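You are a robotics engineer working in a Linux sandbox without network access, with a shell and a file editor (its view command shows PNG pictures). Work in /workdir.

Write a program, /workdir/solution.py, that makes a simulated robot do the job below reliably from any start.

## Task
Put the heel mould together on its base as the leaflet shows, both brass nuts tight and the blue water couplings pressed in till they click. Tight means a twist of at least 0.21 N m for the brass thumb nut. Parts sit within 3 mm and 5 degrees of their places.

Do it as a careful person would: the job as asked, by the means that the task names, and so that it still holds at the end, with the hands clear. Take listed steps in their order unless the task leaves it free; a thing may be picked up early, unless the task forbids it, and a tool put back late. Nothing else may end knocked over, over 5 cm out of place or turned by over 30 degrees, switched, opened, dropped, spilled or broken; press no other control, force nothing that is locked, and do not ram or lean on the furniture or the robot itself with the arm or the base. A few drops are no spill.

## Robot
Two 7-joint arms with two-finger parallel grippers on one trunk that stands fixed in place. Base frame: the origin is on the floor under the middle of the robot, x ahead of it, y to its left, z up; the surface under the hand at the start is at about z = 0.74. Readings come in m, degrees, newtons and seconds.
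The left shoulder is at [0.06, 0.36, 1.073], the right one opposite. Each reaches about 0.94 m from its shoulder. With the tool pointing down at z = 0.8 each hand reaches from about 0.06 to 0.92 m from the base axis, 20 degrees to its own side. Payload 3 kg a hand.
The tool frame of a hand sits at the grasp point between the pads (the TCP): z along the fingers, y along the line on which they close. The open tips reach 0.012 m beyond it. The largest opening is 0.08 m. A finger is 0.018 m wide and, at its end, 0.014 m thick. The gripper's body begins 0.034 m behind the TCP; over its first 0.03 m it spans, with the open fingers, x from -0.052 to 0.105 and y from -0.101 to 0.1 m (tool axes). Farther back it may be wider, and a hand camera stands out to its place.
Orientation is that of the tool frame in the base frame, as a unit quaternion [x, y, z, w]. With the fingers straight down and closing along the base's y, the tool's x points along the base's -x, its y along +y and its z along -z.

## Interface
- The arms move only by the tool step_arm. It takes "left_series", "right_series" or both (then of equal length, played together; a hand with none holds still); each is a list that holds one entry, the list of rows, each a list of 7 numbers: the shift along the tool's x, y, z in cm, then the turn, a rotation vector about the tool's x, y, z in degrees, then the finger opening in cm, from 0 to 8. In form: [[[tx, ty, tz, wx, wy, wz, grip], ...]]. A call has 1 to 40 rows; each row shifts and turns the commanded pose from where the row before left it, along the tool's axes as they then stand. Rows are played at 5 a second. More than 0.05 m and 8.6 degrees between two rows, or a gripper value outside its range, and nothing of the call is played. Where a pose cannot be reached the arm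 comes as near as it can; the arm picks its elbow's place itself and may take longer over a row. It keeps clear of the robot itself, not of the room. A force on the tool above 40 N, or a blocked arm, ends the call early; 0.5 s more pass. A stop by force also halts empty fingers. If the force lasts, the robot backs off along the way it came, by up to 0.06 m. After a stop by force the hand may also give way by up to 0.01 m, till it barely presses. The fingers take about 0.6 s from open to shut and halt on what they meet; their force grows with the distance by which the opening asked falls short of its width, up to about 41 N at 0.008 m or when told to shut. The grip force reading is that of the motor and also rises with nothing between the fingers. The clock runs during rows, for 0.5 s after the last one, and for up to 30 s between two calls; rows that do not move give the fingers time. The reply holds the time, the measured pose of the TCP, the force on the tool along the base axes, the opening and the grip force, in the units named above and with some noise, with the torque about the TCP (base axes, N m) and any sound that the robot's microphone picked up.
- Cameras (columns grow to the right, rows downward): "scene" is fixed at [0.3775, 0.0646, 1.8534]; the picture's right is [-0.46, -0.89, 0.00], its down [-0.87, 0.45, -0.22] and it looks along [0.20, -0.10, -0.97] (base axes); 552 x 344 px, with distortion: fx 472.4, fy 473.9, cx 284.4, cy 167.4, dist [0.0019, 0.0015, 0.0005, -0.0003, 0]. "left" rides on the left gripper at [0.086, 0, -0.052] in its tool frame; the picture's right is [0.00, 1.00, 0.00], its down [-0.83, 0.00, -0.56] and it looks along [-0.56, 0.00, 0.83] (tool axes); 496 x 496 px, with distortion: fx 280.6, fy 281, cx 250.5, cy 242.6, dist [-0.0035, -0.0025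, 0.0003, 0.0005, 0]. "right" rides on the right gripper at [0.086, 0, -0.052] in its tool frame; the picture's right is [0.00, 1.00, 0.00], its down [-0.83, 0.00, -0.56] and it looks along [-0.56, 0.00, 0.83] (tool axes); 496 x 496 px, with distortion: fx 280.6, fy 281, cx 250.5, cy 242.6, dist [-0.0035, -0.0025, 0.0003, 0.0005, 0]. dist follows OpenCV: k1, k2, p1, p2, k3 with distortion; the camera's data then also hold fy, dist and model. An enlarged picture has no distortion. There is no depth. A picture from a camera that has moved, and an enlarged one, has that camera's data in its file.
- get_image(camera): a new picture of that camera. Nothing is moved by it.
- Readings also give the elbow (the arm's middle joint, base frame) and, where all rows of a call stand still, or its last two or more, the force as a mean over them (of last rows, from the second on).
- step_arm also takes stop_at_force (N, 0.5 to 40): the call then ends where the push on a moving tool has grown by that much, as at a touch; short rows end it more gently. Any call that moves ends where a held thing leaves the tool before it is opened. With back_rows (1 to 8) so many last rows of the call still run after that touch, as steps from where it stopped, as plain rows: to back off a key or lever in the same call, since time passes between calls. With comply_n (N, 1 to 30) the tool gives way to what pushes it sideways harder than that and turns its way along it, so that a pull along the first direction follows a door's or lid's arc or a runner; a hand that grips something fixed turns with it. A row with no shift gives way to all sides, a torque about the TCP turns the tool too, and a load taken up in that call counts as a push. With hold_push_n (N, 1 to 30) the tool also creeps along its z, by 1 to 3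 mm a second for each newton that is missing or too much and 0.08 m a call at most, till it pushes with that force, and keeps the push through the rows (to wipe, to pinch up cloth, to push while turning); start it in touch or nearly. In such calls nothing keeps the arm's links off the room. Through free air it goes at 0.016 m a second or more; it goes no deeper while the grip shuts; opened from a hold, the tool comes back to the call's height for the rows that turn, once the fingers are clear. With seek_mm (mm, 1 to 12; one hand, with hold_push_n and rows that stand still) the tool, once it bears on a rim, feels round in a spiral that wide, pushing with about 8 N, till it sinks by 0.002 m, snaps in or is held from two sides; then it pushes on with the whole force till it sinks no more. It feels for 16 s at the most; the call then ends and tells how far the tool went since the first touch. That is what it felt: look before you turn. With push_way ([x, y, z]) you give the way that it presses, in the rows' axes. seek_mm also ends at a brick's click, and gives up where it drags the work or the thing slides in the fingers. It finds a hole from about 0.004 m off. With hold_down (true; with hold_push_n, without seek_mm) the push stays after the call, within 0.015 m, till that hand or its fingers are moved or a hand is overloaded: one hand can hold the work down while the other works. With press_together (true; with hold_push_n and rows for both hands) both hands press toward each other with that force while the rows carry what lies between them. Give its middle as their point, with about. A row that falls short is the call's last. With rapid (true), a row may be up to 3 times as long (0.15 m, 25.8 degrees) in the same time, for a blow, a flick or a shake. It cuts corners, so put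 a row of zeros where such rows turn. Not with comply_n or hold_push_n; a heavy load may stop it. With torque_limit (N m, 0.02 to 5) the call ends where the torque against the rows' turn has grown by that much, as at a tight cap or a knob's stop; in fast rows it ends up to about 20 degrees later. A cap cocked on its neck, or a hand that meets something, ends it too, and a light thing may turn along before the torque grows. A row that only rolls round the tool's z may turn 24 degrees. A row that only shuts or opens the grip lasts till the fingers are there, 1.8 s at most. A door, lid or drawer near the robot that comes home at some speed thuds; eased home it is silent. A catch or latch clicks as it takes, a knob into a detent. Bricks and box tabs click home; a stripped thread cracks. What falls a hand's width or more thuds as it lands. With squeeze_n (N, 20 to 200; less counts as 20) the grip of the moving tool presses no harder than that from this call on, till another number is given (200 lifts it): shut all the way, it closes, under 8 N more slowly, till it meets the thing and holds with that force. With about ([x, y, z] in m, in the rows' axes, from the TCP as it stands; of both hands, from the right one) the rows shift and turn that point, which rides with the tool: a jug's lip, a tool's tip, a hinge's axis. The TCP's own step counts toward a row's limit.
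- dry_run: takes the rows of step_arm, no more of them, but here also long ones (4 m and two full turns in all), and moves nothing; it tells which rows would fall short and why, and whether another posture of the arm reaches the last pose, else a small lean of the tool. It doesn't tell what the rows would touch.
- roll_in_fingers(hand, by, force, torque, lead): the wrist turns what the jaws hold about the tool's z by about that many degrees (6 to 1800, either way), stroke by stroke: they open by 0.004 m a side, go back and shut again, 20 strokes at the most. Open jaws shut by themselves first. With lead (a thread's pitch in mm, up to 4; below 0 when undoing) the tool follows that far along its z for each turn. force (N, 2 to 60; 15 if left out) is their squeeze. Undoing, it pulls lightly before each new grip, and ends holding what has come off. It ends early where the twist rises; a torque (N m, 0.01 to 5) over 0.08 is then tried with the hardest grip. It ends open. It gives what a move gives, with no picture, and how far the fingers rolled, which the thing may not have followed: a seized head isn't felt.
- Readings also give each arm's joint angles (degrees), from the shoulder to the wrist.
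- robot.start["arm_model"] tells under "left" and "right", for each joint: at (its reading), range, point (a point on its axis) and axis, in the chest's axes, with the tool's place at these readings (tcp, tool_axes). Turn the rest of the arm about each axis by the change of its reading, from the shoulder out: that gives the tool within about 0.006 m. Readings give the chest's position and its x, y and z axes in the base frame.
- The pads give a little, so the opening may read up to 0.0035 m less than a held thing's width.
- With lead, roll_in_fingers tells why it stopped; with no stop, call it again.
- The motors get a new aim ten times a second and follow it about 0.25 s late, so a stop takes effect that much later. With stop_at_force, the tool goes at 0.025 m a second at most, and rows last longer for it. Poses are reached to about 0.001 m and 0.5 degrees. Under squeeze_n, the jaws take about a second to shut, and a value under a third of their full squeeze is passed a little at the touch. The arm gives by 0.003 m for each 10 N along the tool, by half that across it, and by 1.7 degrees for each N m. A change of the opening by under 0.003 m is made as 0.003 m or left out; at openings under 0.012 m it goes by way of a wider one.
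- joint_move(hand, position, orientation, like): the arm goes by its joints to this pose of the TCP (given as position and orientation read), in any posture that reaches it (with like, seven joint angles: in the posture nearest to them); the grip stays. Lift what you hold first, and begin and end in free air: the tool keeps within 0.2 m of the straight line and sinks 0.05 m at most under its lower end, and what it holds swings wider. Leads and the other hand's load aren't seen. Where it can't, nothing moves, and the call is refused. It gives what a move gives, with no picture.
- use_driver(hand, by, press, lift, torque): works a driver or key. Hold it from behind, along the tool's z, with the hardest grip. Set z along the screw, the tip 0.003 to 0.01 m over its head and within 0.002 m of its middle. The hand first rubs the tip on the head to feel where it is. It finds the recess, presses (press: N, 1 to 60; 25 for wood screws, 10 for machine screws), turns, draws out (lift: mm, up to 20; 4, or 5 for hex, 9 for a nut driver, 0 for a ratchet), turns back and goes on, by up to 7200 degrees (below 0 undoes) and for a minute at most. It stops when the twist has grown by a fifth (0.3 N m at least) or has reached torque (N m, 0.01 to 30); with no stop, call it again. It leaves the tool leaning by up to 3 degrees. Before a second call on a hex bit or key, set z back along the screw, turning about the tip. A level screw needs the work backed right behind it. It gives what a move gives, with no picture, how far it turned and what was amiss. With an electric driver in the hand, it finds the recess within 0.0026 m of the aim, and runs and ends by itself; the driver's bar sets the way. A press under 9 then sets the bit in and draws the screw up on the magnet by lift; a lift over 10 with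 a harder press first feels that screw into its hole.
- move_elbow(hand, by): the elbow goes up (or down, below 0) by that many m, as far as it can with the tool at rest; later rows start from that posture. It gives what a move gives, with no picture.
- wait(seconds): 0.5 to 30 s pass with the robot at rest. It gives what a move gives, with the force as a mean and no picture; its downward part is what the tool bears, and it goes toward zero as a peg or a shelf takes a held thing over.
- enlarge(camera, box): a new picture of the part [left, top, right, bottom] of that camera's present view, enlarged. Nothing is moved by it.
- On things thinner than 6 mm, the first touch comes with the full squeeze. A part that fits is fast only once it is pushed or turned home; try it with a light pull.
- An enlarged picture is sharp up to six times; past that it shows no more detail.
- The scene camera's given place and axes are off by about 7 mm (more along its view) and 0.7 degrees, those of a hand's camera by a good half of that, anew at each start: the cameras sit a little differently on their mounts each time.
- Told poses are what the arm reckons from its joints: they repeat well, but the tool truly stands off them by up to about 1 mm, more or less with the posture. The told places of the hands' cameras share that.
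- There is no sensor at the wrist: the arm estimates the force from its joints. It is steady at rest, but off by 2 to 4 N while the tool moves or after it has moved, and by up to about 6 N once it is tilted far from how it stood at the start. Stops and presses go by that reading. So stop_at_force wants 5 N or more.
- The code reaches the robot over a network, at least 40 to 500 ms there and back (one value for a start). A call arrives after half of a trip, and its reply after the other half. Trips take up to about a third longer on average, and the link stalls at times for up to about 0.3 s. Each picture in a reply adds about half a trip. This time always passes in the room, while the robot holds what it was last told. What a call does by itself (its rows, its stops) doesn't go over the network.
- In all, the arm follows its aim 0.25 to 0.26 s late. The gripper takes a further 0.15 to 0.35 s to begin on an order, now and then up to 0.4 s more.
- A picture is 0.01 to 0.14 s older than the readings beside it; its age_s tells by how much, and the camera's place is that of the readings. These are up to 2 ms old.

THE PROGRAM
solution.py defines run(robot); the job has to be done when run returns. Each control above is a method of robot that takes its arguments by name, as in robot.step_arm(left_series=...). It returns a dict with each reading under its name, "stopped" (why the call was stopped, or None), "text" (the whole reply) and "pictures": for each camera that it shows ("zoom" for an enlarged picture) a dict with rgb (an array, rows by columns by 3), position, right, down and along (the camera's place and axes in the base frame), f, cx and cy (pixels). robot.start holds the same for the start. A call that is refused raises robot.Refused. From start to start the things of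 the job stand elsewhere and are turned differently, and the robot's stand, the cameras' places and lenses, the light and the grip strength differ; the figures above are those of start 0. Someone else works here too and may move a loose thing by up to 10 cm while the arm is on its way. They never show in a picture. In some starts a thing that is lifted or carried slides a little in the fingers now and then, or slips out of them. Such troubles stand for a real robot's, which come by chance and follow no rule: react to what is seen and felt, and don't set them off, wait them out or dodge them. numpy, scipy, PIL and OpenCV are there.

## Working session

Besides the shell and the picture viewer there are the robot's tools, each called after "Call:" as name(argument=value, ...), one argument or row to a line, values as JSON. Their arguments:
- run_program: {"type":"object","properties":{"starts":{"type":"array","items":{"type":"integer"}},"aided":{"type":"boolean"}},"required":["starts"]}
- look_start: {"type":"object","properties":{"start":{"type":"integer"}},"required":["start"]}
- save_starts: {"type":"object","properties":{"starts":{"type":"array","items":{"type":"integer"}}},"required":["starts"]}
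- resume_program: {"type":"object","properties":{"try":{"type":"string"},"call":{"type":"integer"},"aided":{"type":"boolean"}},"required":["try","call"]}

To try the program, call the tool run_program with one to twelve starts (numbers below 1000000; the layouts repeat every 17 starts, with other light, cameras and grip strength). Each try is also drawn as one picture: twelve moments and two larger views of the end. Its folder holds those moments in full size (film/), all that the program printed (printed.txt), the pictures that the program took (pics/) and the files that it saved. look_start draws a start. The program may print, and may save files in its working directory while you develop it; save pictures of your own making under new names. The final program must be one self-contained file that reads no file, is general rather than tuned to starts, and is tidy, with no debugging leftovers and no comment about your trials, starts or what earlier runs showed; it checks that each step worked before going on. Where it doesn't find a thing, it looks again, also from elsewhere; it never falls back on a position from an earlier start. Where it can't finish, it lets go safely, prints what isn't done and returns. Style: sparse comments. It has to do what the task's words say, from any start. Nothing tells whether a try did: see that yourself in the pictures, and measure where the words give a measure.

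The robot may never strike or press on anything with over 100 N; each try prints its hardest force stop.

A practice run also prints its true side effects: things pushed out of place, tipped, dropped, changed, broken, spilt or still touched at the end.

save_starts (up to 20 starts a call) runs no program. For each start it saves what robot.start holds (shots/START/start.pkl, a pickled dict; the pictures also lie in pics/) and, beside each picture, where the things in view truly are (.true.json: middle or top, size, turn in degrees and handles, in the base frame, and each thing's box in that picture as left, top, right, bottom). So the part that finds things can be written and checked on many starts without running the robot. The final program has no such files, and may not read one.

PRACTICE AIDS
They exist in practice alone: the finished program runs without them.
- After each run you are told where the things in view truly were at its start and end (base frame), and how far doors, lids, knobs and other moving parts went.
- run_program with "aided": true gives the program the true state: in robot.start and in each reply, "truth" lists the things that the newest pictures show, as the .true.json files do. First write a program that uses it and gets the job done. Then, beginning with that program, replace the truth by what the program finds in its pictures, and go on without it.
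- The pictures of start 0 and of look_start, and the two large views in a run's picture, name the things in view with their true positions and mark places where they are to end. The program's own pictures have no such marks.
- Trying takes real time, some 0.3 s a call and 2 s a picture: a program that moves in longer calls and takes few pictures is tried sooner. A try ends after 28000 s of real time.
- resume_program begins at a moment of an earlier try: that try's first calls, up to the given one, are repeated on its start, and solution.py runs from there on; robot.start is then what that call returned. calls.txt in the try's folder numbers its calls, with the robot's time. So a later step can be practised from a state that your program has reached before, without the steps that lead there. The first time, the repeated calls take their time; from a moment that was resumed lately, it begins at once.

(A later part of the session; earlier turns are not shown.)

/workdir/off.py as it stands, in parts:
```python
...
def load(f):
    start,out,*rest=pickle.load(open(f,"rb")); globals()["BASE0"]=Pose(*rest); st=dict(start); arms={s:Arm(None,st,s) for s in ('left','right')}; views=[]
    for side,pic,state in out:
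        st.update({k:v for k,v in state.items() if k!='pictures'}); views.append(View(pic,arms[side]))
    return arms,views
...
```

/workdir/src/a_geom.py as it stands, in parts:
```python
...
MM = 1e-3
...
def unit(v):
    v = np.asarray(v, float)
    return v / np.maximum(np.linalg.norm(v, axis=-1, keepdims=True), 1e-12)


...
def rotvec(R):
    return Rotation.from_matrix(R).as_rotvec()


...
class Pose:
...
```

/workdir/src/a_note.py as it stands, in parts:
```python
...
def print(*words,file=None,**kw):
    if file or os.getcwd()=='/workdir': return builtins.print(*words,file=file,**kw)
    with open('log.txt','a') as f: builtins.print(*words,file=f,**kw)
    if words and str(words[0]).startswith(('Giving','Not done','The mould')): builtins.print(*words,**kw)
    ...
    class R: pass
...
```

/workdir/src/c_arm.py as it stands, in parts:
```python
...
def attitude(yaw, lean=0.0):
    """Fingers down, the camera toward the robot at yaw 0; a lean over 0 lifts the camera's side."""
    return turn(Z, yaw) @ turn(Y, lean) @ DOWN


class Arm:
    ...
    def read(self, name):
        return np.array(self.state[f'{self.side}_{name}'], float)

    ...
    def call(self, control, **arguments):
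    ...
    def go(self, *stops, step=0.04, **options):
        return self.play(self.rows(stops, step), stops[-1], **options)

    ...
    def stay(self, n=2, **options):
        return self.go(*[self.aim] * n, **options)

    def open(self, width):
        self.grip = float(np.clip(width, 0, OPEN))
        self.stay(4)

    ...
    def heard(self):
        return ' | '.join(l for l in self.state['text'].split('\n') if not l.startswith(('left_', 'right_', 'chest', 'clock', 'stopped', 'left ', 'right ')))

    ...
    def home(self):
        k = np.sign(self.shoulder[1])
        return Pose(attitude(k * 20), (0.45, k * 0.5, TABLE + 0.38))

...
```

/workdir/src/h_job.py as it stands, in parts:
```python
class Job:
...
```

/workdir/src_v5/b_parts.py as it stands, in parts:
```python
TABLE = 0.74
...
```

```bash
cd /workdir && cat src/g_work.py
```

```text
HAND = np.vstack([PALM, fingers(0, OPEN / 2, OPEN)])
TOUCH = 10


class Mover:
    """Moves the hands over the table and looks at things."""

    def __init__(self, bench, arms):
        self.bench, self.arms = bench, arms
        self.move = self.held = None

    def routes(self, arm, start, target, load=None, but=()):
        """Ways over everything from one pose to another, straight or by the near side of the table; the best first."""
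        relief, found = self.bench.relief(*but, least=0.05), []
        cloud = HAND if load is None else np.vstack([HAND, load])
        inward = [Pose(end.R, np.clip(end.p, (0.47, -0.45, 0), (0.5, 0.45, 9))) for end in (start, target)]
        for via in ([], inward[:1], inward[1:], inward):
            ends = [start, *via, target]
            R, p = stacked([start] + [pose for a, b in zip(ends, ends[1:]) for pose in arm.between(a, b, 0.012, 5)])
            lowest = floors(cloud, R, p, relief, (10,)).max() + 0.012
            for floor in lowest + 0.02 * np.arange(8):
                cost, forearm = arm.posture(R, np.maximum(p, (-9, -9, floor)))
                if headroom(forearm, relief).min() > 0:
                    break
            cost = floor - TABLE + 0.04 * len(via) + 0.3 * (cost.max() == np.inf)
            stops = [Pose(end.R, np.maximum(end.p, (-9, -9, floor))) for end in ends] + [target]
            if cost < 0.2 and not via:
                yield stops
            else:
                found.append((cost, stops))
        yield from (stops for _, stops in sorted(found, key=lambda pair: pair[0]))

    def over(self, pose, least=0.06, cloud=HAND):
        """The pose raised till the hand is clear of everything, however wide it opens."""
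        floor = floors(cloud, *stacked([pose]), self.bench.relief(), (10,))[0, 0]
        return Pose(pose.R, (*pose.p[:2], max(pose.p[2] + least, floor + 0.012)))

    def load(self, arm):
        return self.held(self.move.thing.shape.skin[:500]) if self.held and self.move.arm is arm else None

    def fly(self, arm, target):
        if self.load(arm) is None and arm.grip < OPEN:
            self.drive(arm, self.over(arm.aim, 0), step=0.01)
            arm.grip = OPEN
        for stops in self.routes(arm, arm.aim, target, self.load(arm)):
            if arm.can(*stops):
                self.drive(arm, *[stop for stop in stops[:-1] for _ in range(3)], target, target)
                note_arm(arm)
                if np.linalg.norm(arm.pose.p - target.p) < 0.01 and np.linalg.norm(rotvec(arm.pose.R @ target.R.T)) < 0.07:
                    return
                break
        raise Trouble(f'the {arm.side} hand finds no way')

    def park(self, arm):
        if not arm.is_home:
            self.fly(arm, arm.home)

    def travel(self, arm, target):
        for other in self.arms:
            if other is not arm:
                self.park(other)
        self.fly(arm, target)

    def drive(self, arm, *stops, **options):
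        """A move that may be stopped only by a touch that it feels for; gives whether it was."""
        stopped = arm.go(*stops, **options)['stopped']
        self.check_hold(stopped)
        if stopped and 'stop_at_force' not in options:
            raise Trouble(f'the {arm.side} hand was {stopped}')
        return bool(stopped)

    def check_hold(self, stopped):
        if stopped and 'as was asked' not in stopped: note('  STOP', stopped, self.move and self.move.arm.width, self.move and self.move.arm.pose.p.round(3), self.move and self.move.arm.heard)
        if self.held and ('left the tool' in str(stopped) or self.move.arm.width < 3 * MM):
            self.bench.leads.append((self.move.arm.pose @ self.held)(self.move.thing.shape.middle))
            self.held = None
            raise Mishap(f'the {self.move.thing.shape.name} slipped out')

    def lower(self, arm, end, past=0.0, force=TOUCH, first=()):
        """Goes down to a pose, or till it touches; gives how far short of it the hand stays."""
        n = 0 if self.held else int((arm.aim.p[2] - end.p[2] - 0.01) / (5 * MM))
        if n < 2 or not self.drive(arm, end.shifted(0.01 * Z), step=5 * MM, stop_at_force=force):
            self.drive(arm, *first, end.shifted(-past * Z), step=2 * MM, stop_at_force=force)
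        note('  lower', ((arm.pose.p - end.p) / MM).round(1), arm.read('ft_force').round(1), arm.state['stopped'], arm.heard)
        return arm.pose.p[2] - end.p[2]

    def peer(self, point, distance, span, count=2):
        """Pictures of a place from several sides."""
        relief, options, views = self.bench.relief(), [], []
        marks = point + square(span / MM / 4, span / MM / 8)
        marks[:, 2] += np.clip(5 * MM - relief.gap(marks), 0, None)
        for arm in self.arms:
            poses = [arm.aiming(point, distance * k, attitude(yaw, lean))
                     for k in (1, 1.35) for yaw in range(0, 360, 30) for lean in (-12, 4, 20)]
            R, p = stacked(poses)
            low = floors(HAND[::3], R, p, relief, (15,))[:, 0] + 0.02 > p[:, 2]
            for pose, cost in zip(poses, np.where(low, np.inf, reach_cost(arm, R, p, relief))):
                way = pose(arm.lens.p) - point
                hidden = (relief.gap(marks[:, None] + unit(point + way - marks)[:, None] * RAY[10:, None]) < 0).any(1).mean()
                options.append([cost + 6 * hidden + 3 * np.linalg.norm(way) / distance + arm.effort(pose), arm, pose, way])
        for _ in range(count + 4):
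            cost, arm, pose, way = min(options, key=lambda option: option[0])
            if cost == np.inf or len(views) == count:
                break
            for option in options:
                option[0] += 4 * ramp(angle(option[3], way), 50, 5)
            with contextlib.suppress(Trouble):
                self.travel(arm, pose)
                views.append(arm.look(point, span))
        return views

    def confirm(self, arm, thing):
        """Fits a thing anew from where the hand hovers; gives how it has shifted, if only a little."""
        shape, bench, old, hover = thing.shape, self.bench, squared(thing.shape, thing.pose), arm.aim
        span, relief = 2 * shape.radius + 0.04, bench.solids(thing)
        views = [arm.look(thing.middle, span)]
        if shape is not PLATE and views[0].find(old(shape.skin[:100]))[2].mean() < 0.7:
            views = self.peer(thing.middle, 0.17, span)
            self.travel(arm, hover)
        flat = thing.height < 1.5 and any(abs(old.R[2] @ rest[2]) > 0.999 for rest in shape.rests) or shape is PLATE
        pose = settle(shape, old, views, relief, 5, doubt=FLAT if flat else (2, 2, 1, 1, 1, 4))
        verdict = judge(shape, pose, views, relief, 0.6)
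        shot(views[0], [(shape, pose)], 'confirm')
        note('  confirm', *verdict, *shape.apart(pose, old))
        if shape is not PLATE and (verdict.edges < 0.78 or old.R[2, 2] < 0.9):
            other = bench.identify(shape, thing.middle, views, relief, shape.rests, (max(0, thing.height),), but=(thing,))
            note('  identify', *other[0])
            if other[0].edges > verdict.edges + 0.05:
                verdict, pose = other
        if not verdict.good or verdict.edges < 0.5:
            bench.lose(thing)
            raise Mishap(f'the {shape.name} is not where it was')
        thing.pose = shape.nearest(squared(shape, pose), old)
        shift, turned = shape.apart(thing.pose, old)
        if shift > 2.5 or turned > 4:
            raise Mishap(f'the {shape.name} lies otherwise than thought')
        return thing.pose @ old.inv()


class Worker(Mover):
    """Handles single parts and keeps the bench up to date."""

    def take(self, move):
        arm, thing = move.arm, move.thing
        self.travel(arm, self.over(move.grasp))
        grasp = self.confirm(arm, thing) @ move.grasp
        held = grasp.inv() @ thing.pose
        routes = self.routes(arm, grasp, move.goal.pose @ held.inv(), held(thing.shape.skin[:500]), (thing,))
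        if not any(arm.can(grasp, *stops) for stops in routes):
            raise Trouble('the move is out of reach')
        arm.grip = move.width + ROOM
        self.drive(arm, *[self.over(grasp)] * 4)
        if self.lower(arm, grasp) > 2.5 * MM:
            raise Trouble(f'something is in the way of the {thing.shape.name}')
        held = held.shifted(((arm.pose.inv() @ thing.pose).p - held.p) * (1, 0, 1))
        arm.open(0)
        note('  shut', arm.width / MM, move.width / MM, arm.read('gripper_force'))
        if not 0.6 * move.width < arm.width < move.width + 2 * MM:
            arm.open(move.width + ROOM)
            raise Trouble(f'the grip on the {thing.shape.name} failed')
        self.bench.things.remove(thing)
        self.move, self.held = move, held
        self.drive(arm, grasp.shifted(0.03 * Z), step=4 * MM)

    def in_hand(self):
        """Sees how the part sits in the fingers."""
        arm, shape = self.move.arm, self.move.thing.shape
        tool, start = arm.pose, arm.pose @ self.held
        views = [arm.look(start(shape.middle), 2 * shape.radius + 0.025)]
        pose = refine(shape, start, views, Relief.BARE, (1, 1, 1, 0.4, 0.6, 0.4), axes=tool.R)
        edges, tries = judge(shape, pose, views, Relief.BARE).edges, []
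        if edges < 0.8:
            steps = grid(range(-12, 13), [0], range(-12, 13)) @ tool.R.T * MM
            for degrees in range(-27, 28, 3):
                turned = start.turned(turn(tool.R[:, 1], degrees), tool(PAD))
                score = scan(shape, turned, steps, views, Relief.BARE, 100) - 5 * np.linalg.norm(steps, axis=1)
                tries.append((score.max() - abs(degrees) / 500, turned.shifted(steps[score.argmax()])))
            for _, rough in sorted(tries, key=lambda t: -t[0])[:4]:
                other = refine(shape, rough, views, Relief.BARE, (2, 1, 2, 0.5, 3, 0.5), axes=tool.R)
                if judge(shape, other, views, Relief.BARE).edges > edges + 0.05:
                    edges, pose = judge(shape, other, views, Relief.BARE).edges, other
        shot(views[0], [(shape, pose)], 'hand')
        note('  in hand', edges, ((pose(shape.middle) - start(shape.middle)) @ tool.R / MM).round(1), np.degrees(rotvec(pose.R @ start.R.T) @ tool.R).round(1))
        if edges > 0.45:
            self.held = tool.inv() @ pose

    def host_shift(self, arm, slot):
        """How far a slot seems to lie from where it is thought to be; the held part's look shares that error."""
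        shape, host, view = self.move.thing.shape, self.bench.all(slot.host)[0], arm.view(5, 5, 490, 490)
        for piece in shape.pieces:
            view.cover(view.camera.local((arm.pose @ self.held)(piece)))
        relief = self.bench.solids(host)
        pose = refine(host.shape, host.pose, [view], relief, (1, 1, 0.3, 0.05, 0.05, 0.1), (1.5, 1, 0.6))
        shot(view, [(host.shape, pose)], 'host')
        note('  host', judge(host.shape, pose, [view], relief).edges, ((pose(slot.local.p) - host.pose(slot.local.p)) / MM).round(1))
        if judge(host.shape, pose, [view], relief).edges > 0.45:
            return pose(slot.local.p) - host.pose(slot.local.p)
        return arm.pose.R[:, 1] * self.held(shape.middle)[1]

    def insert(self):
        """Brings the held part into its slot; gives the tool's pose for the part fully home."""
        arm, goal, slot = self.move.arm, self.move.goal, self.move.goal.slot
        aside = self.bench.all(slot.host)[0].pose.R @ slot.aside
        hover, gate = aside + (slot.entry + 0.012) * Z, (0.017 if aside.any() else slot.entry + 3 * MM) * Z
        self.travel(arm, (goal.settled @ self.held.inv()).shifted(hover))
        for radius in (1.5, 2.5, 1.5):
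            self.in_hand()
            seat = goal.settled.shifted(self.host_shift(arm, slot)) @ self.held.inv()
            self.drive(arm, *[seat.shifted(hover)] * 3, step=5 * MM)
            if self.lower(arm, seat.shifted(aside + gate)) < 2 * MM:
                arm.aim = arm.pose
                if self.feel_in(arm, seat, seat.shifted(gate), radius * MM):
                    if aside.any():
                        snug = Pose(seat.R, (*(seat.p - aside / 2)[:2], arm.pose.p[2] + MM))
                        self.drive(arm, snug, step=MM, stop_at_force=TOUCH)
                    return seat
            self.drive(arm, Pose(seat.R, (*arm.pose.p[:2], seat.p[2] + hover[2])), step=4 * MM)
        raise Trouble(f'the {slot.name} does not go in')

    def feel_in(self, arm, seat, gate, radius):
        """Lowers the part into its slot; where it catches, pushes harder, then tries all round."""
        goal = self.move.goal
        short = goal.pose.p - goal.settled.p
        enough = max(short[2] + 1.5 * MM, goal.slot.tight)
        self.lower(arm, seat.shifted(short), 1.5 * MM, first=[gate] * 2)
        for degrees in (None, 0, 180, 60, 240, 120, 300):
            high = arm.pose.p[2] - seat.p[2]
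            if high < enough:
                return True
            if degrees is None:
                self.lower(arm, seat.shifted(short), 4 * MM, 2 * TOUCH)
            else:
                aim = seat.shifted(radius * level(degrees))
                self.drive(arm, arm.pose.shifted(4 * MM * Z), *[aim.shifted((high + 4 * MM) * Z)] * 2)
                self.lower(arm, aim.shifted(short), 2 * MM, 1.5 * TOUCH)
        return arm.pose.p[2] - seat.p[2] < max(enough, min(goal.slot.entry / 2, 6 * MM))

    def push(self, arm, force):
        """Presses down till the hand sinks no more."""
        for _ in range(4):
            before = arm.pose.p[2]
            arm.press(force, 6)
            note('  push', (arm.pose.p[2] - before) / MM, arm.read('ft_force').round(1), arm.state['stopped'], arm.heard)
            if before - arm.pose.p[2] < 0.6 * MM:
                break

    def tighten(self, arm, seat):
        """Screws the nut down; it is tight once the twist has stopped the wrist, and at once stops it again."""
        stops = 0
        for _ in range(6):
            reply = arm.act('roll_in_fingers', by=1800, force=60, torque=0.3, lead=1.25)
            note('  roll', ((arm.pose.p - seat.p) / MM).round(1), reply['stopped'], arm.heard, arm.state['clock'])
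            stops = stops * (reply['fingers rolled'] < 120) + 1 if 'torque asked' in str(reply['stopped']) else 0
            if stops == 2:
                break
        arm.grip = arm.width
        return stops == 2

    def set_down(self, pose):
        """Lowers the held part to a pose; gives how far short of it the part stays."""
        arm, end = self.move.arm, pose @ self.held.inv()
        self.travel(arm, self.over(end, 0.02, self.load(arm)))
        return self.lower(arm, end, 1 * MM)

    def let_go(self, pose):
        """Opens a little and rises; the part is taken to be at the pose."""
        arm, thing = self.move.arm, self.move.thing
        thing.pose, self.held = pose, None
        self.bench.things.append(thing)
        if arm.grip == 0:
            arm.open(max(arm.width, self.move.width) + 5 * MM)
        self.withdraw(arm)

    def withdraw(self, arm):
        self.drive(arm, arm.pose.shifted(0.02 * Z), step=4 * MM)
        self.drive(arm, self.over(arm.aim, 0.035))
        arm.open(OPEN)

    def put_back(self):
        self.set_down(self.move.thing.pose)
        self.let_go(self.move.thing.pose)

    def transfer(self, move):
        arm, thing, goal = move.arm, move.thing, move.goal
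        note('==', thing.shape.name, thing.middle.round(3), 'to', goal.slot.name if goal.slot else goal.pose.p.round(3), arm.side, move.cost, desc(move.grasp), '>', desc(goal.pose @ squared(thing.shape, thing.pose).inv() @ move.grasp), 'clock', arm.state['clock'])
        self.take(move)
        if goal.slot is None:
            if self.set_down(goal.pose) > 0.015:
                raise Trouble('the place on the table is not free')
            self.let_go(goal.settled)
            with contextlib.suppress(Trouble):
                self.confirm(arm, thing)
            return
        snaps, seat = arm.snaps, self.insert()
        thing.slot, thing.tries = goal.slot, 0
        if goal.slot.tight and thing.shape is not NUT:
            self.push(arm, 25)
        thing.fast = self.tighten(arm, seat) if thing.shape is NUT else arm.snaps > snaps or thing.shape is not COUPLING
        self.let_go(goal.settled)
        self.inspect(arm, thing)

    def inspect(self, arm, thing):
        """Sees whether a part sits in its slot, and how high; if not, it is noted where it is, or lost."""
        shape, place, relief = thing.shape, thing.pose, self.bench.solids(thing)
        views, fits = [arm.look(thing.middle, 2 * shape.radius + 0.04)], []
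        for shifts, doubt in ((np.zeros((1, 3)), (0.5, 0.5, 1)), (square(0, 1, range(28)), (0.4, 0.4, 3)), (square(12, 1.5), (3, 3, 0.4))):
            start = place.shifted(shifts[scan(shape, place, shifts, views, relief, 100).argmax()])
            pose = refine(shape, start, views, relief, (*doubt, 1, 1, 1))
            fits.append((judge(shape, pose, views, relief).edges - 0.04 * len(fits), pose))
        edges, pose = max(fits, key=lambda fit: fit[0])
        off, tilt = pose(shape.middle) - thing.middle, shape.apart(pose, place)[1]
        shot(views[0], [(shape, pose)], 'seat')
        note('  seated', np.round([f[0] for f in fits], 2), (off / MM).round(1), tilt, thing.fast)
        thing.high = max(off[2], 0.0)
        thing.done = thing.fast and thing.high < 2 * MM and tilt < 3.5
        if edges < 0.5:
            self.bench.lose(thing)
            raise Trouble(f'the {thing.slot.name} is not seen in its place')
        if np.linalg.norm(off[:2]) > 2.5 * MM or not (thing.done or thing.slot.tight or thing.tries < 1 and shape is not CAVITY):
            thing.pose, thing.slot, thing.done, thing.tries = pose, None, False, 0
            raise Trouble(f'the {shape.name} does not sit right')

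    def secure(self, thing):
        """Screws or presses home a part that is in its slot but not yet fast."""
        nut, top = thing.shape is NUT, thing.pose((0, 0, thing.shape.hull[:, 2].max()))
        note('== secure', thing.slot.name, thing.high / MM, thing.tries)
        thing.tries += 1
        tip = (0, 0, 0) if nut else (4.5 * MM, 0, 0.012)
        options = [(arm, Pose(R, top - R @ tip)) for arm in self.arms for R in map(attitude, range(0, 360, 30))]
        relief = self.bench.relief(thing)
        arm, seat = min(options, key=lambda o: reach_cost(o[0], *stacked([o[1]]), relief)[0] + o[0].effort(o[1]))
        self.travel(arm, self.over(seat, 0.035 + thing.high))
        snaps = arm.snaps
        arm.open(0.04 if nut else 0)
        if nut:
            self.lower(arm, seat.shifted(thing.high * Z))
            thing.fast = self.tighten(arm, seat)
        else:
            self.lower(arm, seat, 1.5 * MM)
            self.push(arm, 30 if thing.slot.tight else 15)
            if thing.slot.tight and (arm.pose.p[2] > seat.p[2] + 2 * MM or not thing.fast and arm.snaps == snaps):
                self.drive(arm, arm.pose.shifted(3 * MM * Z), step=3 * MM)
                self.lower(arm, seat, 0.016, 36)
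            thing.fast = thing.fast or arm.snaps > snaps
        self.withdraw(arm)
        self.inspect(arm, thing)

    def pull(self, plate, pull):
        arm = pull.arm
        note('== pull', arm.side, pull.opening, desc(pull.start), np.linalg.norm(pull.start.p - pull.end.p))
        self.travel(arm, self.over(pull.start))
        self.confirm(arm, plate)
        if not arm.can(pull.start, pull.end, self.over(pull.end)):
            raise Trouble('the plate is out of reach')
        arm.open(pull.opening)
        if self.lower(arm, pull.start) > 3 * MM:
            raise Trouble('something is in the way behind the plate')
        self.bench.lose(plate)
        self.drive(arm, pull.end, pull.end, step=4 * MM, stop_at_force=25)
        note('  pulled', ((arm.pose.p - pull.end.p) / MM).round(1), arm.read('ft_force'), arm.state['stopped'])
        clear = arm.pose.shifted(2 * MM * unit(pull.start.p - pull.end.p))
        self.drive(arm, clear, clear, clear.shifted(0.03 * Z), step=4 * MM)
```

```bash
cd /workdir && cat src/h_job.py; cat off.py; cat sim.py all.sh lg.sh sm.sh res.sh
```

```text
class Job:
    def __init__(self, robot):
        state = dict(robot.start)
        self.arms = [Arm(robot, state, side) for side in ('left', 'right')]
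        self.bench = Bench(self.arms)
        self.planner, self.worker = Planner(self.bench, self.arms), Worker(self.bench, self.arms)
        self.sweeps, self.followed = 0, []

    def halves(self, arm, pose):
        self.worker.travel(arm, pose)
        return [arm.view(5, 30, 295, 320), arm.view(200, 30, 490, 320)]

    def find_base(self):
        views = []
        for x, y in ((0.5, 0), (0.6, 0.2), (0.55, -0.15), (0.42, 0.1)):
            views += self.halves(self.arms[0], Pose(attitude(0, 8), (x, y, TABLE + 0.4)))
            for pose in slabs(views, DARK, 90, 300, 22, np.arange(-45, 46, 2.5), 3):
                pose = settle(BASE, pose, views[-2:], Relief.BARE, 8, (-2, 0, 2), LOOSE)
                if judge(BASE, pose, views[-2:], Relief.BARE, 1).good:
                    return Pose(turn(Z, heading(pose.R[:, 0])), (*pose.p[:2], TABLE))
        raise Trouble('the base is not to be seen')

    def sweep(self, base, round_base=False):
        """Pictures of the whole table."""
        views = []
        for arm in self.arms:
            k = np.sign(arm.shoulder[1])
            for x, y, lean in ((-0.2, 0.1, 14), (-0.18, 0.31, 14), (0, 0.31, 12), (0.15, 0.3, 6), (0.25, 0.3, -2),
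                               (0.14, 0.1, 6), (-0.02, 0.1, 14)):
                with contextlib.suppress(Trouble):
                    views += self.halves(arm, arm.aiming(base((x, k * y, 0)), 0.35, attitude(0, lean)))
            for yaw, lean in ((60, 5), (-80, 5), (-170, 15)) if round_base else ():
                with contextlib.suppress(Trouble):
                    self.worker.travel(arm, arm.aiming(base((0, k * 0.04, 0.03)), 0.25, attitude(k * yaw, lean)))
                    views += [arm.look(base((0, k * y, 0.03)), 0.2) for y in (0.09, -0.04)]
        return views

    def comb(self, base):
        """Closer pictures of the table, from several sides."""
        return [view for y in (0.33, 0.11, -0.11, -0.33) for x in (0.2, 0.04, -0.12, -0.28)
                for view in self.worker.peer(base((x, y, 0.02)), 0.25, 0.28)]

    def survey(self):
        bench, base = self.bench, self.find_base()
        views = self.sweep(base, True)
        bench.map_table(views)
        bench.base = bench.add(BASE, calibrate(views, base))
        bench.add(LEAFLET, settle(LEAFLET, bench.base.pose.shifted(0.193 * X), views, bench.solids(), 30, (-3, 0, 3)))
        bench.find(views)
        bench.map_clutter(views)
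        if bench.missing():
            bench.map_clutter(self.follow_hunches(views))

    def follow_hunches(self, views, lead=None):
        """Looks closely where something like a missing part was seen, the nearer to a lead the sooner."""
        bench = self.bench
        for _ in range(4):
            hunches = [(merit - (0 if lead is None else np.linalg.norm(point - lead) / 0.1), shape, point)
                       for merit, shape, point in bench.hunches
                       if shape in bench.missing() and all(np.linalg.norm((point - old)[:2]) > 0.02 for old in self.followed)]
            if hunches:
                merit, shape, point = max(hunches, key=lambda hunch: hunch[0])
                note('hunch', shape.name, point.round(3), merit)
                self.followed.append(point)
                close = self.worker.peer(point, 0.17, 2 * shape.radius + 0.07, 3)
                views = views + close
                bench.find(close)
                if shape in bench.missing() and close:
                    bench.find_kind(shape, close, 2, [point[:2]])
        return views

    def take_stock(self, views, lead=None):
        self.bench.review(views)
        self.bench.find(views)
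        self.follow_hunches(views, lead)

    def search_base(self, shape, lead):
        """Close looks at the mould, where a part may have fallen into its slot or hardly shows by its colour."""
        bench, base = self.bench, self.bench.base.pose
        for y in sorted((-0.1, 0, 0.1), key=lambda y: np.linalg.norm(base((0, y, 0)) - lead)):
            views = self.worker.peer(base((0, y, 0.05)), 0.22, 0.19, 3)
            bench.review(views)
            for slot in self.empty(self.step()):
                if slot.shape in bench.missing() and abs(slot.local.p[1] - y) < 0.06:
                    bench.find_in_socket(slot.shape, bench.place_of(slot), views, 0.55)
            bench.find(views)
            if shape in bench.missing() and shape in (PIN, SEAT, PILLAR) and views:
                bench.find_kind(shape, views, 2, base(grid((-0.036, 0, 0.036), y + np.array((-0.034, 0, 0.034)), [0]))[:, :2])
            if shape not in bench.missing():
                return

    def search(self, shape):
        """Looks for a missing part: first where it was last seen, then all over the table."""
        bench, base = self.bench, self.bench.base.pose
        lead = np.r_[bench.leads[-1][:2], TABLE + 0.02] if bench.leads else base.p
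        bench.hunches, self.followed, fresh, bench.leads = [], [], bool(bench.leads), []
        near = (np.abs(base.local(lead)[:2]) < (0.1, 0.2)).all()
        if fresh:
            views = self.worker.peer(lead, 0.27, 0.32)
            bench.review(views)
            bench.find(views)
        if near and fresh:
            self.search_base(shape, lead)
        if shape in bench.missing():
            self.sweeps = 1 if fresh else self.sweeps + 1
            self.take_stock(self.sweep(base) if self.sweeps % 2 else self.comb(base), lead)
        if shape in bench.missing() and not (near and fresh) and self.sweeps == 1:
            self.search_base(shape, lead)
        if shape in bench.missing() and self.sweeps > 3:
            raise Halt(f'the {shape.name} is not to be found')

    def persist(self, done, step, tries):
        """Repeats a step till it is done, whatever goes wrong in it."""
        for _ in range(tries):
            if done():
                return
            try:
                self.worker.put_back() if self.worker.held else step()
            except Trouble as trouble:
                print('Retrying:', trouble)
            checkpoint(self)
        if not done():
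            raise Halt('too many tries')

    def carry(self, moves):
        try:
            self.worker.transfer(moves[0])
        except Trouble as trouble:
            self.planner.failed.append((moves[0].grasp, 0.5 if isinstance(trouble, Mishap) else 3))
            raise

    def put_aside(self, thing, depth=0):
        """One move toward getting a thing onto a free part of the table."""
        riders = self.bench.riders(thing)
        if riders:
            return self.put_aside(riders[0], depth)
        moves = self.planner.aside(thing)
        self.carry(moves) if moves else self.make_room(thing, depth)

    def make_room(self, thing, depth=0):
        near = sorted((t for t in self.bench.loose() if t is not thing), key=lambda t: np.linalg.norm(t.middle - thing.middle))[:5]
        for group in [[t] for t in near] + [near[:n] for n in range(2, len(near) + 1)]:
            if depth < 2 and self.planner.can_take(thing, group):
                return self.put_aside(group[0], depth + 1)
        self.bench.mirages.append((thing.shape, thing.middle))
        self.bench.lose(thing)
        raise Trouble(f'no grip is found on the {thing.shape.name}')

    def plate_is_near(self):
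        return any(self.bench.base.pose.local(plate.middle)[0] < 0 for plate in self.bench.all(PLATE))

    def fetch_plate(self):
        """Once the blocks stand, there is no room for a hand between them and the leaflet."""
        bench = self.bench
        if not bench.all(PLATE):
            return self.search(PLATE)
        plate = bench.all(PLATE)[0]
        centre = bench.base.pose.local(plate.middle)
        hindering = bench.riders(plate)
        moves = [] if hindering else self.planner.aside(plate)
        if moves:
            return self.carry(moves)
        for thing in bench.loose():
            x, y, _ = bench.base.pose.local(thing.middle)
            if thing is not plate and 0.04 < x < centre[0] and abs(y - centre[1]) < 0.15 + thing.shape.radius:
                hindering.append(thing)
        if hindering:
            return self.put_aside(hindering[0])
        pulls = self.planner.pulls(plate)
        self.worker.pull(plate, pulls[0]) if pulls else self.make_room(plate)

    def empty(self, slots, tries=3):
        """The slots that are not done, but for those whose part has been given so many tries to make it fast."""
        filled = [thing.slot for thing in self.bench.things if thing.done or thing.tries >= tries]
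        return [slot for slot in slots if slot not in filled]

    def step(self):
        """The first step of the leaflet that is not done."""
        return next((step for step in STEPS if self.empty(step)), [])

    def fill(self):
        """One move toward doing that step."""
        bench, slots = self.bench, self.empty(self.step())
        shape = slots[0].shape
        for thing in bench.things:
            if thing.slot in slots:
                return self.worker.secure(thing)
        loose = [thing for thing in bench.loose() if thing.shape is shape]
        if not loose or bench.leads and bench.missing():
            return self.search(shape if shape in bench.missing() else bench.missing()[0])
        for thing, slot in itertools.product(loose, slots):
            shift, turned = shape.apart(thing.pose, bench.place_of(slot))
            if shift < 2.5 and turned < 4:
                thing.pose, thing.slot = shape.nearest(bench.place_of(slot), thing.pose), slot
                return self.worker.secure(thing)
        free = [thing for thing in loose if not bench.riders(thing)]
        moves = sorted((move for thing in free for move in self.planner.into(thing, slots)[:1]), key=lambda move: move.cost)
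        strays = [thing for thing in bench.riders(bench.base) if not moves or thing is not moves[0].thing]
        if strays:
            return self.put_aside(strays[0])
        for thing in free:
            if not moves or moves[0].cost > 7:
                moves = sorted(moves + self.planner.by_way_of_table(thing, slots)[:1], key=lambda move: move.cost)
        if moves:
            return self.carry(moves)
        self.make_room(free[0]) if free else self.put_aside(bench.riders(loose[0])[0])

    def assemble(self):
        if not any(thing.slot for thing in self.bench.things):
            self.persist(self.plate_is_near, self.fetch_plate, 25)
        self.persist(lambda: not self.step(), self.fill, 120)

    def finish(self):
        with contextlib.suppress(Trouble):
            if self.worker.held:
                self.worker.put_back()
        for arm in self.arms:
            with contextlib.suppress(Trouble):
                self.worker.park(arm)
        undone = self.empty([slot for step in STEPS for slot in step], np.inf)
        print('Not done: ' + ', '.join(slot.name for slot in undone) if undone else 'The mould is assembled.')


def run(robot):
    job = Job(robot)
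    try:
        job.survey()
        job.assemble()
    except (Trouble, Halt) as trouble:
        print('Giving up:', trouble)
    job.finish()
"offline harness"
import pickle,glob,sys,time,json,re,os
for f in sorted(glob.glob('/workdir/src/[a-y]_*.py')): exec(compile(open(f).read(),f,'exec'))
from mont import mont
np.set_printoptions(suppress=True,linewidth=170)
def load(f):
    start,out,*rest=pickle.load(open(f,"rb")); globals()["BASE0"]=Pose(*rest); st=dict(start); arms={s:Arm(None,st,s) for s in ('left','right')}; views=[]
    for side,pic,state in out:
        st.update({k:v for k,v in state.items() if k!='pictures'}); views.append(View(pic,arms[side]))
    return arms,views
def draw(v,things,relief=None,k=2):
    im=cv2.resize((255*(rgb_of(v)/255.)**0.75).astype(np.uint8),None,fx=k,fy=k)
    for sh,T in things:
        for s in sights(sh,T,[v],relief or Relief()):
            P=T(s.points); t=s.tangents@T.R.T*sh.pitch*MM*.3
            for a,b in zip(v.pixel(P-t),v.pixel(P+t)):
                cv2.line(im,tuple((((a+.5)*k-.5)*16).astype(int).tolist()),tuple((((b+.5)*k-.5)*16).astype(int).tolist()),(255,0,0),1,cv2.LINE_AA,4)
    return im[::-1,::-1].copy()
PAL=np.array([(40,70,110),(200,200,200),(70,40,70),(255,220,0),(255,80,30),(0,60,255),(150,110,70)])
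def paint(v):
    s=v.stuff/255.; s=s*np.array([1,1,1.05,1,1,1,.9])[:,None,None]
    im=(PAL[s.argmax(0)]*s.max(0).clip(0,1)[...,None]).astype(np.uint8); im[v.hand<9]=(0,120,0); return cv2.resize(im[::-1,::-1],None,fx=2,fy=2)
SH={s.name:s for s in (BASE,PLATE,CAVITY,PIN,LOCK,SEAT,PILLAR,NUT,SPRUE,COUPLING,RACK,LEAFLET)}
def world(d):
    arms,views=load(d+'/survey.pkl'); th,cl,top,m=pickle.load(open(d+'/world.pkl','rb')); W=Bench(); W.clutter,W.top=cl,top
    for n,R,p in th: W.add(SH[n],Pose(R,p))
    W.base=W.things[0]
    for s,a in arms.items(): a.mount=Pose(*m[s])
    return arms,views,W
def crops(views,P,things,n=3,half=45,relief=None):
    out=[]
    for v in best_views(views,np.array(P),n):
        im=draw(v,things,relief,4); u=(495-v.pixel(np.array(P)))*4
        out.append(cv2.getRectSubPix(im,(half*8,half*8),(float(u[0]),float(u[1]))))
    return out
from PIL import Image
def ck(path):
    return restore(None,path)
def zooms(tr,t0,t1=1e9):
    ns=sorted(int(os.path.basename(f).split('_')[0]) for f in glob.glob(f'runs/{tr}/pics/*_zoom.png')); ts=[float(l.split()[1]) for l in open(f'runs/{tr}/calls.txt') if 'enlarge' in l][-len(ns):]
    return [n for n,t in zip(ns,ts) if t0<t<t1]
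def pic(tr,n,arm,width=.08):
    p=json.load(open(f'runs/{tr}/pics/{n:03d}_zoom.json')); p['rgb']=np.array(Image.open(f'runs/{tr}/pics/{n:03d}_zoom.png').convert('RGB'))
    arm.state[arm.side+'_gripper_width']=width; return View(p,arm)
def views_of(tr,job,t0,t1=1e9):
    ns=sorted(int(os.path.basename(f).split('_')[0]) for f in glob.glob(f'runs/{tr}/pics/*_zoom.png')); A={a.side:a for a in job.arms}
    if os.path.exists(f'runs/{tr}/views.txt'):
        L=[l.split() for l in open(f'runs/{tr}/views.txt')]
        return [pic(tr,n,A[s],float(w)) for n,(s,w,t) in zip(ns[-len(L):],L) if t0<float(t)<t1]
    return [pic(tr,n,A['left' if json.load(open(f'runs/{tr}/pics/{n:03d}_zoom.json'))['position'][1]>0.03 else 'right']) for n in zooms(tr,t0,t1)]
def replay(tr):
    "job with the survey's views (no detection yet) and the rough base"
    L=int(tr.split('start')[1])%17
    class R: start=pickle.load(open(f'shots/{L}/start.pkl','rb'))
    job=Job(R); ns=sorted(int(os.path.basename(f).split('_')[0]) for f in glob.glob(f'runs/{tr}/pics/*_zoom.png')); A={a.side:a for a in job.arms}
    for a in job.arms: a.cast=colour_cast(np.array(Image.open(f'runs/{tr}/pics/000_{a.side}.png').convert('RGB')))
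    Ls=[l.split() for l in open(f'runs/{tr}/views.txt')]; views=[]; base=None; n0=0
    while base is None:
        two=[pic(tr,ns[n0+i],A['left']) for i in (0,1)]; views+=two; n0+=2
        for pose in slabs(views, DARK, 90, 300, 22, np.arange(-45, 46, 2.5), 3):
            pose = settle(BASE, pose, two, Relief.BARE, 8, (-2, 0, 2), LOOSE)
            if base is None and judge(BASE, pose, two, Relief.BARE, 1).good: base=Pose(turn(Z, heading(pose.R[:, 0])), (*pose.p[:2], TABLE))
    views=[]; last=None
    for n,(s,w,t) in list(zip(ns,Ls))[n0:]:
        p=json.load(open(f'runs/{tr}/pics/{n:03d}_zoom.json'))
        views.append(pic(tr,n,A[s],float(w)))
        if s=='right' and len(views)>8 and all(v.arm.side=='right' and v.camera.p[2]<TABLE+.305 for v in views[-6:]) or len(views)>=40: break
    return job,views,base
def truth_of(L):
    truth={}
    for f in glob.glob(f'shots/{L}/pics/*.true.json'):
        for x in json.load(open(f))['things']: truth[tuple(x['centre'])]=x['name']
    return truth
def save_job(job,f):
    cwd=os.getcwd(); os.chdir(os.path.dirname(f)); job.arms[0].state['clock']=0.0; checkpoint(job); os.chdir(cwd)
ST0=pickle.load(open('/workdir/shots/0/start.pkl','rb'))
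def fk(side,q):
    m=ST0['arm_model'][side]; T=Pose(p=ST0['chest position']); ax=[]
    for p,a,d in zip(m['point'],m['axis'],np.subtract(q,m['at'])):
        ax.append((T(p),T.R@a)); T=T@Pose().turned(turn(a,d),np.array(p))
    return T@Pose(np.transpose(m['tool_axes']),m['tcp']),ax
exec(open('off.py').read())
def mock(job,quiet=False):
    W=job.bench; K=job.worker; lost=[]; T=[time.time()]; _lose=W.lose; job.n=0; job.log=[]
    def lose(t): lost.append(t); _lose(t)
    W.lose=lose
    def dt(): a=time.time()-T[0]; T[0]=time.time(); return f'{a:.0f}s'
    def transfer(m):
        t,g=m.thing,m.goal; job.n+=1
        line=f"{t.shape.name} {t.middle.round(3)[:2]} {int(angle(t.pose.R[:,2],Z))} > {g.slot.name[-8:] if g.slot else (g.pose.p.round(2)[:2].tolist(),int(angle(g.settled.R[:,2],Z)))} {m.arm.side[0]} {m.cost:.1f} {desc(m.grasp)} sk{np.degrees(m.grasp.R[2,1]):.0f} > {desc(g.pose@squared(t.shape,t.pose).inv()@m.grasp)} {dt()}"
        job.log.append(line)
        if not quiet and (g.slot is None and t.shape is not PLATE and m.cost>4 or m.cost>5): print(line)
        t.pose,t.slot,t.done=g.settled,g.slot,g.slot is not None
        if job.n>40: raise Halt('loop')
    def pull(pl,u):
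        B=W.base.pose; job.n+=1
        q=B.inv()@PLATE.nearest(pl.pose,B); al=B.local(u.start.p)[1]-q.p[1]
        if abs(al)<u.opening/2-.005: q=Pose(np.eye(3),(0.095,q.p[1],0))
        else:
            dd=np.linalg.norm(u.start.p-u.end.p)-.005; lever=.143+abs(al)-u.opening/2-.007
            q=q.turned(turn(Z,np.sign(al)*np.degrees(dd/lever)),q((0,-np.sign(al)*.143,0)))
        pl.pose=B@q
    def search(shape): raise Halt('SEARCH '+shape.name+str([t.middle.round(3) for t in lost]))
    K.transfer,K.pull,job.search=transfer,pull,search
    globals()['checkpoint']=lambda j:None
    return job
if __name__=='__main__':
    job=mock(ck(sys.argv[1]+'/ck_0.0.pkl')); t=time.time(); print('--- L',int(sys.argv[1].split('start')[1])%17)
    try: job.assemble(); print('OK',job.n,f'{time.time()-t:.0f}s plate',[l[12:60] for l in job.log if l.startswith('cover')][0])
    except Halt as t: print('FAIL',t)
#!/bin/bash
# all.sh script [args]: run on all 17 stored surveys -> v/o_TRY.txt
s=$1; shift; export OMP_NUM_THREADS=1 OPENBLAS_NUM_THREADS=1
tr ' ' '\n' < S17 | xargs -P2 -I{} sh -c "python3 $s {} $* > v/o_{}.txt 2>&1"
for t in $(cat S17); do cat v/o_$t.txt; done
#!/bin/bash
# compact log
f=runs/$1/log.txt; [ -f $f ] || f=runs/$1/printed.txt
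grep -v '^left_\|^right_\|^chest\|^clock' $f | sed -e 's/stopped in row [0-9]* ([a-z]* hand): the force on the tool changed.*/TOUCH/' -e 's/stopped in row [0-9]* ([a-z]* hand): the held thing left the tool; the commanded pose is now the measured one/SLIP/' -e 's/the twist at the wrist rose to the torque asked for/TWIST/' -e 's/  */ /g' -e 's/\[ /[/g' | cut -c1-${W:-170}
#!/bin/bash
# summary of unusual events
for d in "$@"; do echo "--- $d L$(( ${d#*start} % 17 )) grip $(./lg.sh $d | grep -m1 ' shut' | awk '{print $4}') moves $(./lg.sh $d | grep -c '^==') $(./lg.sh $d | grep CK | tail -1)"
W=${W:-150} ./lg.sh $d | awk '/^==/{h=$0; s=0; if ($0 !~ /secure/) next; print h; s=1; next} /Retry|STOP|Giving|Not done|gone|hunch|Trace|Error|dry/{if(!s&&h){sub(/ yaw.*clock/," clock",h); print h}; s=1; print "    " substr($0,1,130)}' | uniq | head -${N:-24}; done
#!/bin/bash
# res.sh TRY CLOCK [body.py] : builds solution.py that resumes from that checkpoint; prints the call number
cat src/[a-y]_*.py > solution.py
cat >> solution.py <<EOT

def run(robot):
    job = restore(robot, '$1/ck_$2.pkl')
    try:
        body(job)
    except (Trouble, Halt) as trouble:
        print('Giving up:', trouble)
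        job.finish()
def body(job):
    job.assemble(); job.finish()
EOT
[ -n "$3" ] && cat $3 >> solution.py
grep -n " $2" runs/$1/calls.txt | cut -c1-100 | tail -3
```

```bash
cd /workdir && cp -r src src_v6
cat k1.py; cat ed.py; cat build.sh; ls runs | tail -30; ls runs/026_start71 | grep -v '^s[0-9]\|^ck_' ; python3 - <<'E'
import pickle
s=pickle.load(open('/workdir/shots/0/start.pkl','rb'))
for side in ('left','right'):
    m=s['arm_model'][side]
    for k in ('at','range','point','axis'): print(side,k,m[k])
E
```

```text
import numpy as np,glob
np.set_printoptions(suppress=True,precision=2,linewidth=190)
from scipy.spatial.transform import Rotation as Ro
for f in sorted(glob.glob('runs/026_start7[1567]/arm.txt')):
  for side in ('left','right'):
    out=[]
    for l in open(f):
        w=l.split()
        if w[0]!=side: continue
        v=np.array(w[1:],float); p,R=v[:3],Ro.from_rotvec(v[3:6]).as_matrix(); q=v[9:16]; e=v[16:19]
        k=1 if side=='left' else -1
        sh=np.array([.06,.36*k,1.073]); wr=p-.207*R[:,2]-sh; o=wr/np.linalg.norm(wr); up=np.array([0,0,1.])-o*o[2]; up/=np.linalg.norm(up); s=np.cross(up,o)*k
        out.append(f"{np.degrees(np.arctan2((e-sh)@s,(e-sh)@up)):.0f}/{q[0]:.0f}")
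    print(f[5:16],side,' '.join(out))
def sub(f,a,b):
    f='/workdir/src/'+f; s=open(f).read(); assert s.count(a)==1,(f,a,s.count(a)); open(f,'w').write(s.replace(a,b))
def between(f,a,b,new):
    f='/workdir/src/'+f; s=open(f).read(); assert s.count(a)==1,(f,a); i=s.index(a); j=s.index(b,i+1) if b else len(s); open(f,'w').write(s[:i]+new+s[j:])
#!/bin/bash
cat src/[a-y]_*.py "$@" > solution.py
020_start56
020_start57
021_start34
022_start34
023_start57
024_start58
024_start59
024_start60
024_start61
024_start62
024_start63
024_start64
024_start66
024_start69
024_start70
025_start37
025_start38
025_start39
025_start40
025_start65
025_start67
025_start68
026_start71
026_start72
026_start73
026_start74
026_start75
026_start76
026_start77
026_start78
arm.txt
calls.txt
film
film.png
log.txt
pics
printed.txt
solution.py
views.txt
left at [2.92, -13.58, 6.16, 130.75, 1.67, 62.83, 8.2]
left range [[-164.0, 164.0], [-99.0, 99.0], [-164.0, 164.0], [6.0, 174.0], [-164.0, 164.0], [-33.0, 179.0], [-209.0, 119.0]]
left point [[0.06, 0.36, 0.0], [0.06, 0.36, 0.0], [-0.0141, 0.3638, 0.3072], [0.0651, 0.3509, 0.3264], [0.4401, 0.2947, 0.224], [0.4401, 0.2947, 0.224], [0.527, 0.2822, 0.1169]]
left axis [[0.0, 0.0, -1.0], [0.0509, 0.9987, 0.0], [0.2344, -0.012, -0.9721], [0.1549, 0.9876, 0.0252], [-0.8801, 0.1263, 0.4578], [0.1417, 0.9899, -0.0007], [0.0014, 0.0005, 1.0]]
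right at [9.47, 4.2, 4.68, 113.64, -0.38, 62.23, 14.33]
right range [[-164.0, 164.0], [-99.0, 99.0], [-164.0, 164.0], [6.0, 174.0], [-164.0, 164.0], [-33.0, 179.0], [-209.0, 119.0]]
right point [[0.06, -0.36, 0.0], [0.06, -0.36, 0.0], [0.0828, -0.3562, 0.3152], [0.1626, -0.3361, 0.3091], [0.5291, -0.2431, 0.2029], [0.5291, -0.2431, 0.2029], [0.6143, -0.2213, 0.0958]]
right axis [[0.0, 0.0, 1.0], [-0.1646, 0.9864, 0.0], [0.0722, 0.012, 0.9973], [-0.2442, 0.9697, 0.006], [0.8569, 0.2187, -0.4667], [-0.2473, 0.969, 0.0001], [-0.001, -0.0002, -1.0]]
```

```bash
cd /workdir && cat > e30.py <<'E'

def run(robot):
    job=Job(robot); a=job.arms[0]
    def show(tag):
        k=np.sign(a.shoulder[1]); P=a.pose; wr=P.p-.207*P.R[:,2]-a.shoulder; o=unit(wr); up=unit(Z-o*o[2]); s=np.cross(up,o)*k; e=a.read('elbow')-a.shoulder
        builtins.print(tag,a.state['clock'],'sw',round(np.degrees(np.arctan2(e@s,e@up))),a.read('joint angles').round(),'ez',round(e[2],3),((P.p-a.aim.p)/MM).round(1),np.degrees(np.linalg.norm(rotvec(P.R@a.aim.R.T))).round(2))
    def act(c,**k):
        aim=a.aim
        try: r=a.call(c,hand=a.side,**k); builtins.print('   ',c,r['stopped'],a.heard[:260])
        except Trouble as t: builtins.print('   ',c,t)
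    H=TABLE+.3
    show('start')
    for i,(yaw,lean,x,y) in enumerate([(-170,15,.55,0.05),(90,5,.6,.1),(-150,30,.8,.2),(100,-20,.45,0),(-180,0,.45,.3)]):
        a.go(Pose(attitude(yaw,lean),(x,y,H))); a.stay(2); show(f'go{i}')
        if i>=1:
            act('move_elbow',by=0.3); show('  elbow'); a.stay(2); show('  stay')
    for i,(yaw,lean,x,y) in enumerate([(-170,15,.55,0.05),(90,5,.6,.1),(-150,30,.8,.2),(100,-20,.45,0),(-180,0,.45,.3)]*2):
        a.go(Pose(attitude(yaw,lean),(x,y,H))); a.stay(2); show(f'go{i}')
    a.go(a.home); show('home')
    act('joint_move',position=a.home.p.tolist(),orientation=Rotation.from_matrix(a.home.R).as_quat().tolist(),like=[0,-25,0,137,0,68,0]); show('jm'); a.stay(2); show('stay')
E
./build.sh e30.py
```

```text
(no output)
```

Call:
run_program(
  starts=[3],
)

```text
start 3: the program ran to its end; ended at 107 s after 41 calls; force stops 2, the hardest at 40 N; side effects: none; picture: runs/027_start3/film.png
truly, at the start (base frame, m): mould cover plate middle [0.815, 0.008, 0.748], turned -93.0 degrees; core pin middle [0.561, -0.031, 0.758], turned -137.0 degrees; cavity block middle [0.425, 0.291, 0.766], turned -131.0 degrees; cavity block middle [0.573, 0.119, 0.766], turned -79.0 degrees; brass locking block middle [0.47, 0.126, 0.761], turned 15.0 degrees; seat core middle [0.579, 0.037, 0.748], turned 137.0 degrees; guide pillar middle [0.876, 0.312, 0.792], turned -69.0 degrees; copper sprue bush middle [0.789, 0.21, 0.756], turned 166.0 degrees; core pin middle [0.608, -0.06, 0.758], turned 156.0 degrees; cavity block middle [0.478, -0.019, 0.766], turned -145.0 degrees; cavity block middle [0.58, -0.195, 0.766], turned 133.0 degrees; brass locking block middle [0.749, -0.065, 0.761], turned 14.0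 degrees; seat core middle [0.547, -0.096, 0.748], turned 167.0 degrees; guide pillar middle [0.835, -0.255, 0.792], turned -87.0 degrees; copper sprue bush middle [0.841, -0.348, 0.756], turned 107.0 degrees; brass thumb nut middle [0.462, -0.189, 0.749], turned 135.0 degrees
truly, at the end (base frame, m): mould cover plate middle [0.815, 0.008, 0.748], turned -93.0 degrees; core pin middle [0.561, -0.031, 0.758], turned -137.0 degrees; cavity block middle [0.425, 0.291, 0.766], turned -131.0 degrees; cavity block middle [0.573, 0.119, 0.766], turned -79.0 degrees; brass locking block middle [0.47, 0.126, 0.761], turned 15.0 degrees; seat core middle [0.579, 0.037, 0.748], turned 137.0 degrees; guide pillar middle [0.876, 0.312, 0.792], turned -69.0 degrees; copper sprue bush middle [0.789, 0.21, 0.756], turned 166.0 degrees; core pin middle [0.608, -0.06, 0.758], turned 156.0 degrees; cavity block middle [0.478, -0.019, 0.766], turned -145.0 degrees; cavity block middle [0.58, -0.195, 0.766], turned 133.0 degrees; brass locking block middle [0.749, -0.065, 0.761], turned 14.0 degrees; seat core middle [0.547, -0.096, 0.748], turned 167.0 degrees; guide pillar middle [0.835, -0.255, 0.792], turned -87.0 degrees; copper sprue bush middle [0.841, -0.348, 0.756], turned 107.0 degrees; brass thumb nut middle [0.462, -0.189, 0.749], turned 135.0 degrees
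.3 sw 1 [  24.    2.   10.  123.  -15.   44. -125.] ez 0.312 [-0.5 -0.2  0.1] 0.09
go1 14.7 sw 0 [ 26.   9.  -2. 112.   6.  57. 111.] ez 0.299 [-0.2  0.   0. ] 0.16
    move_elbow None 
  elbow 15.7 sw 0 [ 26.   9.  -2. 112.   6.  57. 111.] ez 0.299 [-0.1  0.  -0.1] 0.16
  stay 16.7 sw 0 [ 26.   9.  -2. 112.   6.  57. 111.] ez 0.299 [-0.1  0.   0. ] 0.12
go2 24.9 sw 11 [   5.   30.   13.   88.  -39.   47. -112.] ez 0.233 [ 0.2 -0.2  0.1] 0.2
    move_elbow None 
  elbow 25.8 sw 11 [   5.   30.   13.   88.  -39.   47. -112.] ez 0.233 [ 0.2 -0.2  0. ] 0.2
  stay 26.9 sw 11 [   5.   30.   13.   88.  -39.   47. -112.] ez 0.233 [ 0.2 -0.2  0. ] 0.15
go3 31.3 sw 7 [   7.   12.   33.  109.  -25.   72. -182.] ez 0.295 [ 0.2 -0.1  0. ] 0.19
    move_elbow None stops so far: 1, the hardest at 40 N
  elbow 32.2 sw 7 [   6.   12.   33.  109.  -25.   72. -182.] ez 0.295 [ 0.2 -0.1  0. ] 0.19
  stay 33.3 sw 7 [   6.   12.   33.  109.  -25.   72. -182.] ez 0.295 [ 0.2 -0.1  0. ] 0.12
go4 36.7 sw -6 [  -5.  -26.   13.  149.    7.   56. -177.] ez 0.32 [-0.5 -0.3 -0.4] 0.31
    move_elbow None stops so far: 1, the hardest at 40 N
  elbow 37.7 sw -6 [  -5.  -26.   13.  149.    7.   56. -177.] ez 0.32 [-0.5 -0.3 -0.4] 0.31
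  stay 38.8 sw -6 [  -5.  -26.   13.  149.    7.   56. -177.] ez 0.32 [-0.4 -0.2 -0.3] 0.23
go0 43.4 sw 3 [  -2.    3.   36.  123.  -18.   45. -124.] ez 0.312 [ 0.2 -0.3 -0.5] 0.05
go1 51.9 sw 3 [  8.  10.  17. 112.   2.  56. 114.] ez 0.298 [ 0.1 -0.1 -0.5] 0.15
go2 60.1 sw 22 [ -10.   34.   32.   87.  -51.   52. -106.] ez 0.225 [-0.1 -0.2 -0.2] 0.05
go3 64.4 sw 16 [ -14.   18.   56.  108.  -33.   73. -173.] ez 0.287 [0.4 0.1 0.3] 0.21
go4 67.6 sw -17 [ -26.  -30.   33.  148.   18.   58. -186.] ez 0.309 [ 0.1 -0.3  0.2] 0.24
go5 70.9 sw 9 [ -35.    8.   71.  123.  -25.   47. -119.] ez 0.309 [0.3 0.  0.1] 0.05
go6 79.3 sw 7 [-11.  11.  38. 112.  -3.  56. 118.] ez 0.297 [-0.1 -0.1  0.3] 0.07
go7 87.5 sw 34 [ -21.   40.   49.   86.  -62.   58. -103.] ez 0.209 [ 0.2 -0.2 -0.1] 0.24
go8 91.8 sw 31 [ -27.   31.   76.  107.  -44.   83. -170.] ez 0.261 [0.1 0.  0.1] 0.0
go9 95.2 sw 44 [-106.   50.  122.  146.  -44.   72. -136.] ez 0.238 [ 0.3 -1.7  2.1] 0.62
home 101.0 sw 34 [-142.   41.  132.  136.  -30.   76.   27.] ez 0.276 [ 0.1 -1.4  2.1] 0.4
    joint_move None stops so far: 2, the hardest at 40 N
jm 106.1 sw 4 [-10. -25.  -8. 137.  -4.  68.   4.] ez 0.32 [ 0.5  0.5 -0.5] 0.26
stay 107.2 sw 4 [-10. -25.  -8. 137.  -4.  68.   4.] ez 0.32 [ 0.3  0.4 -0.5] 0.19
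```

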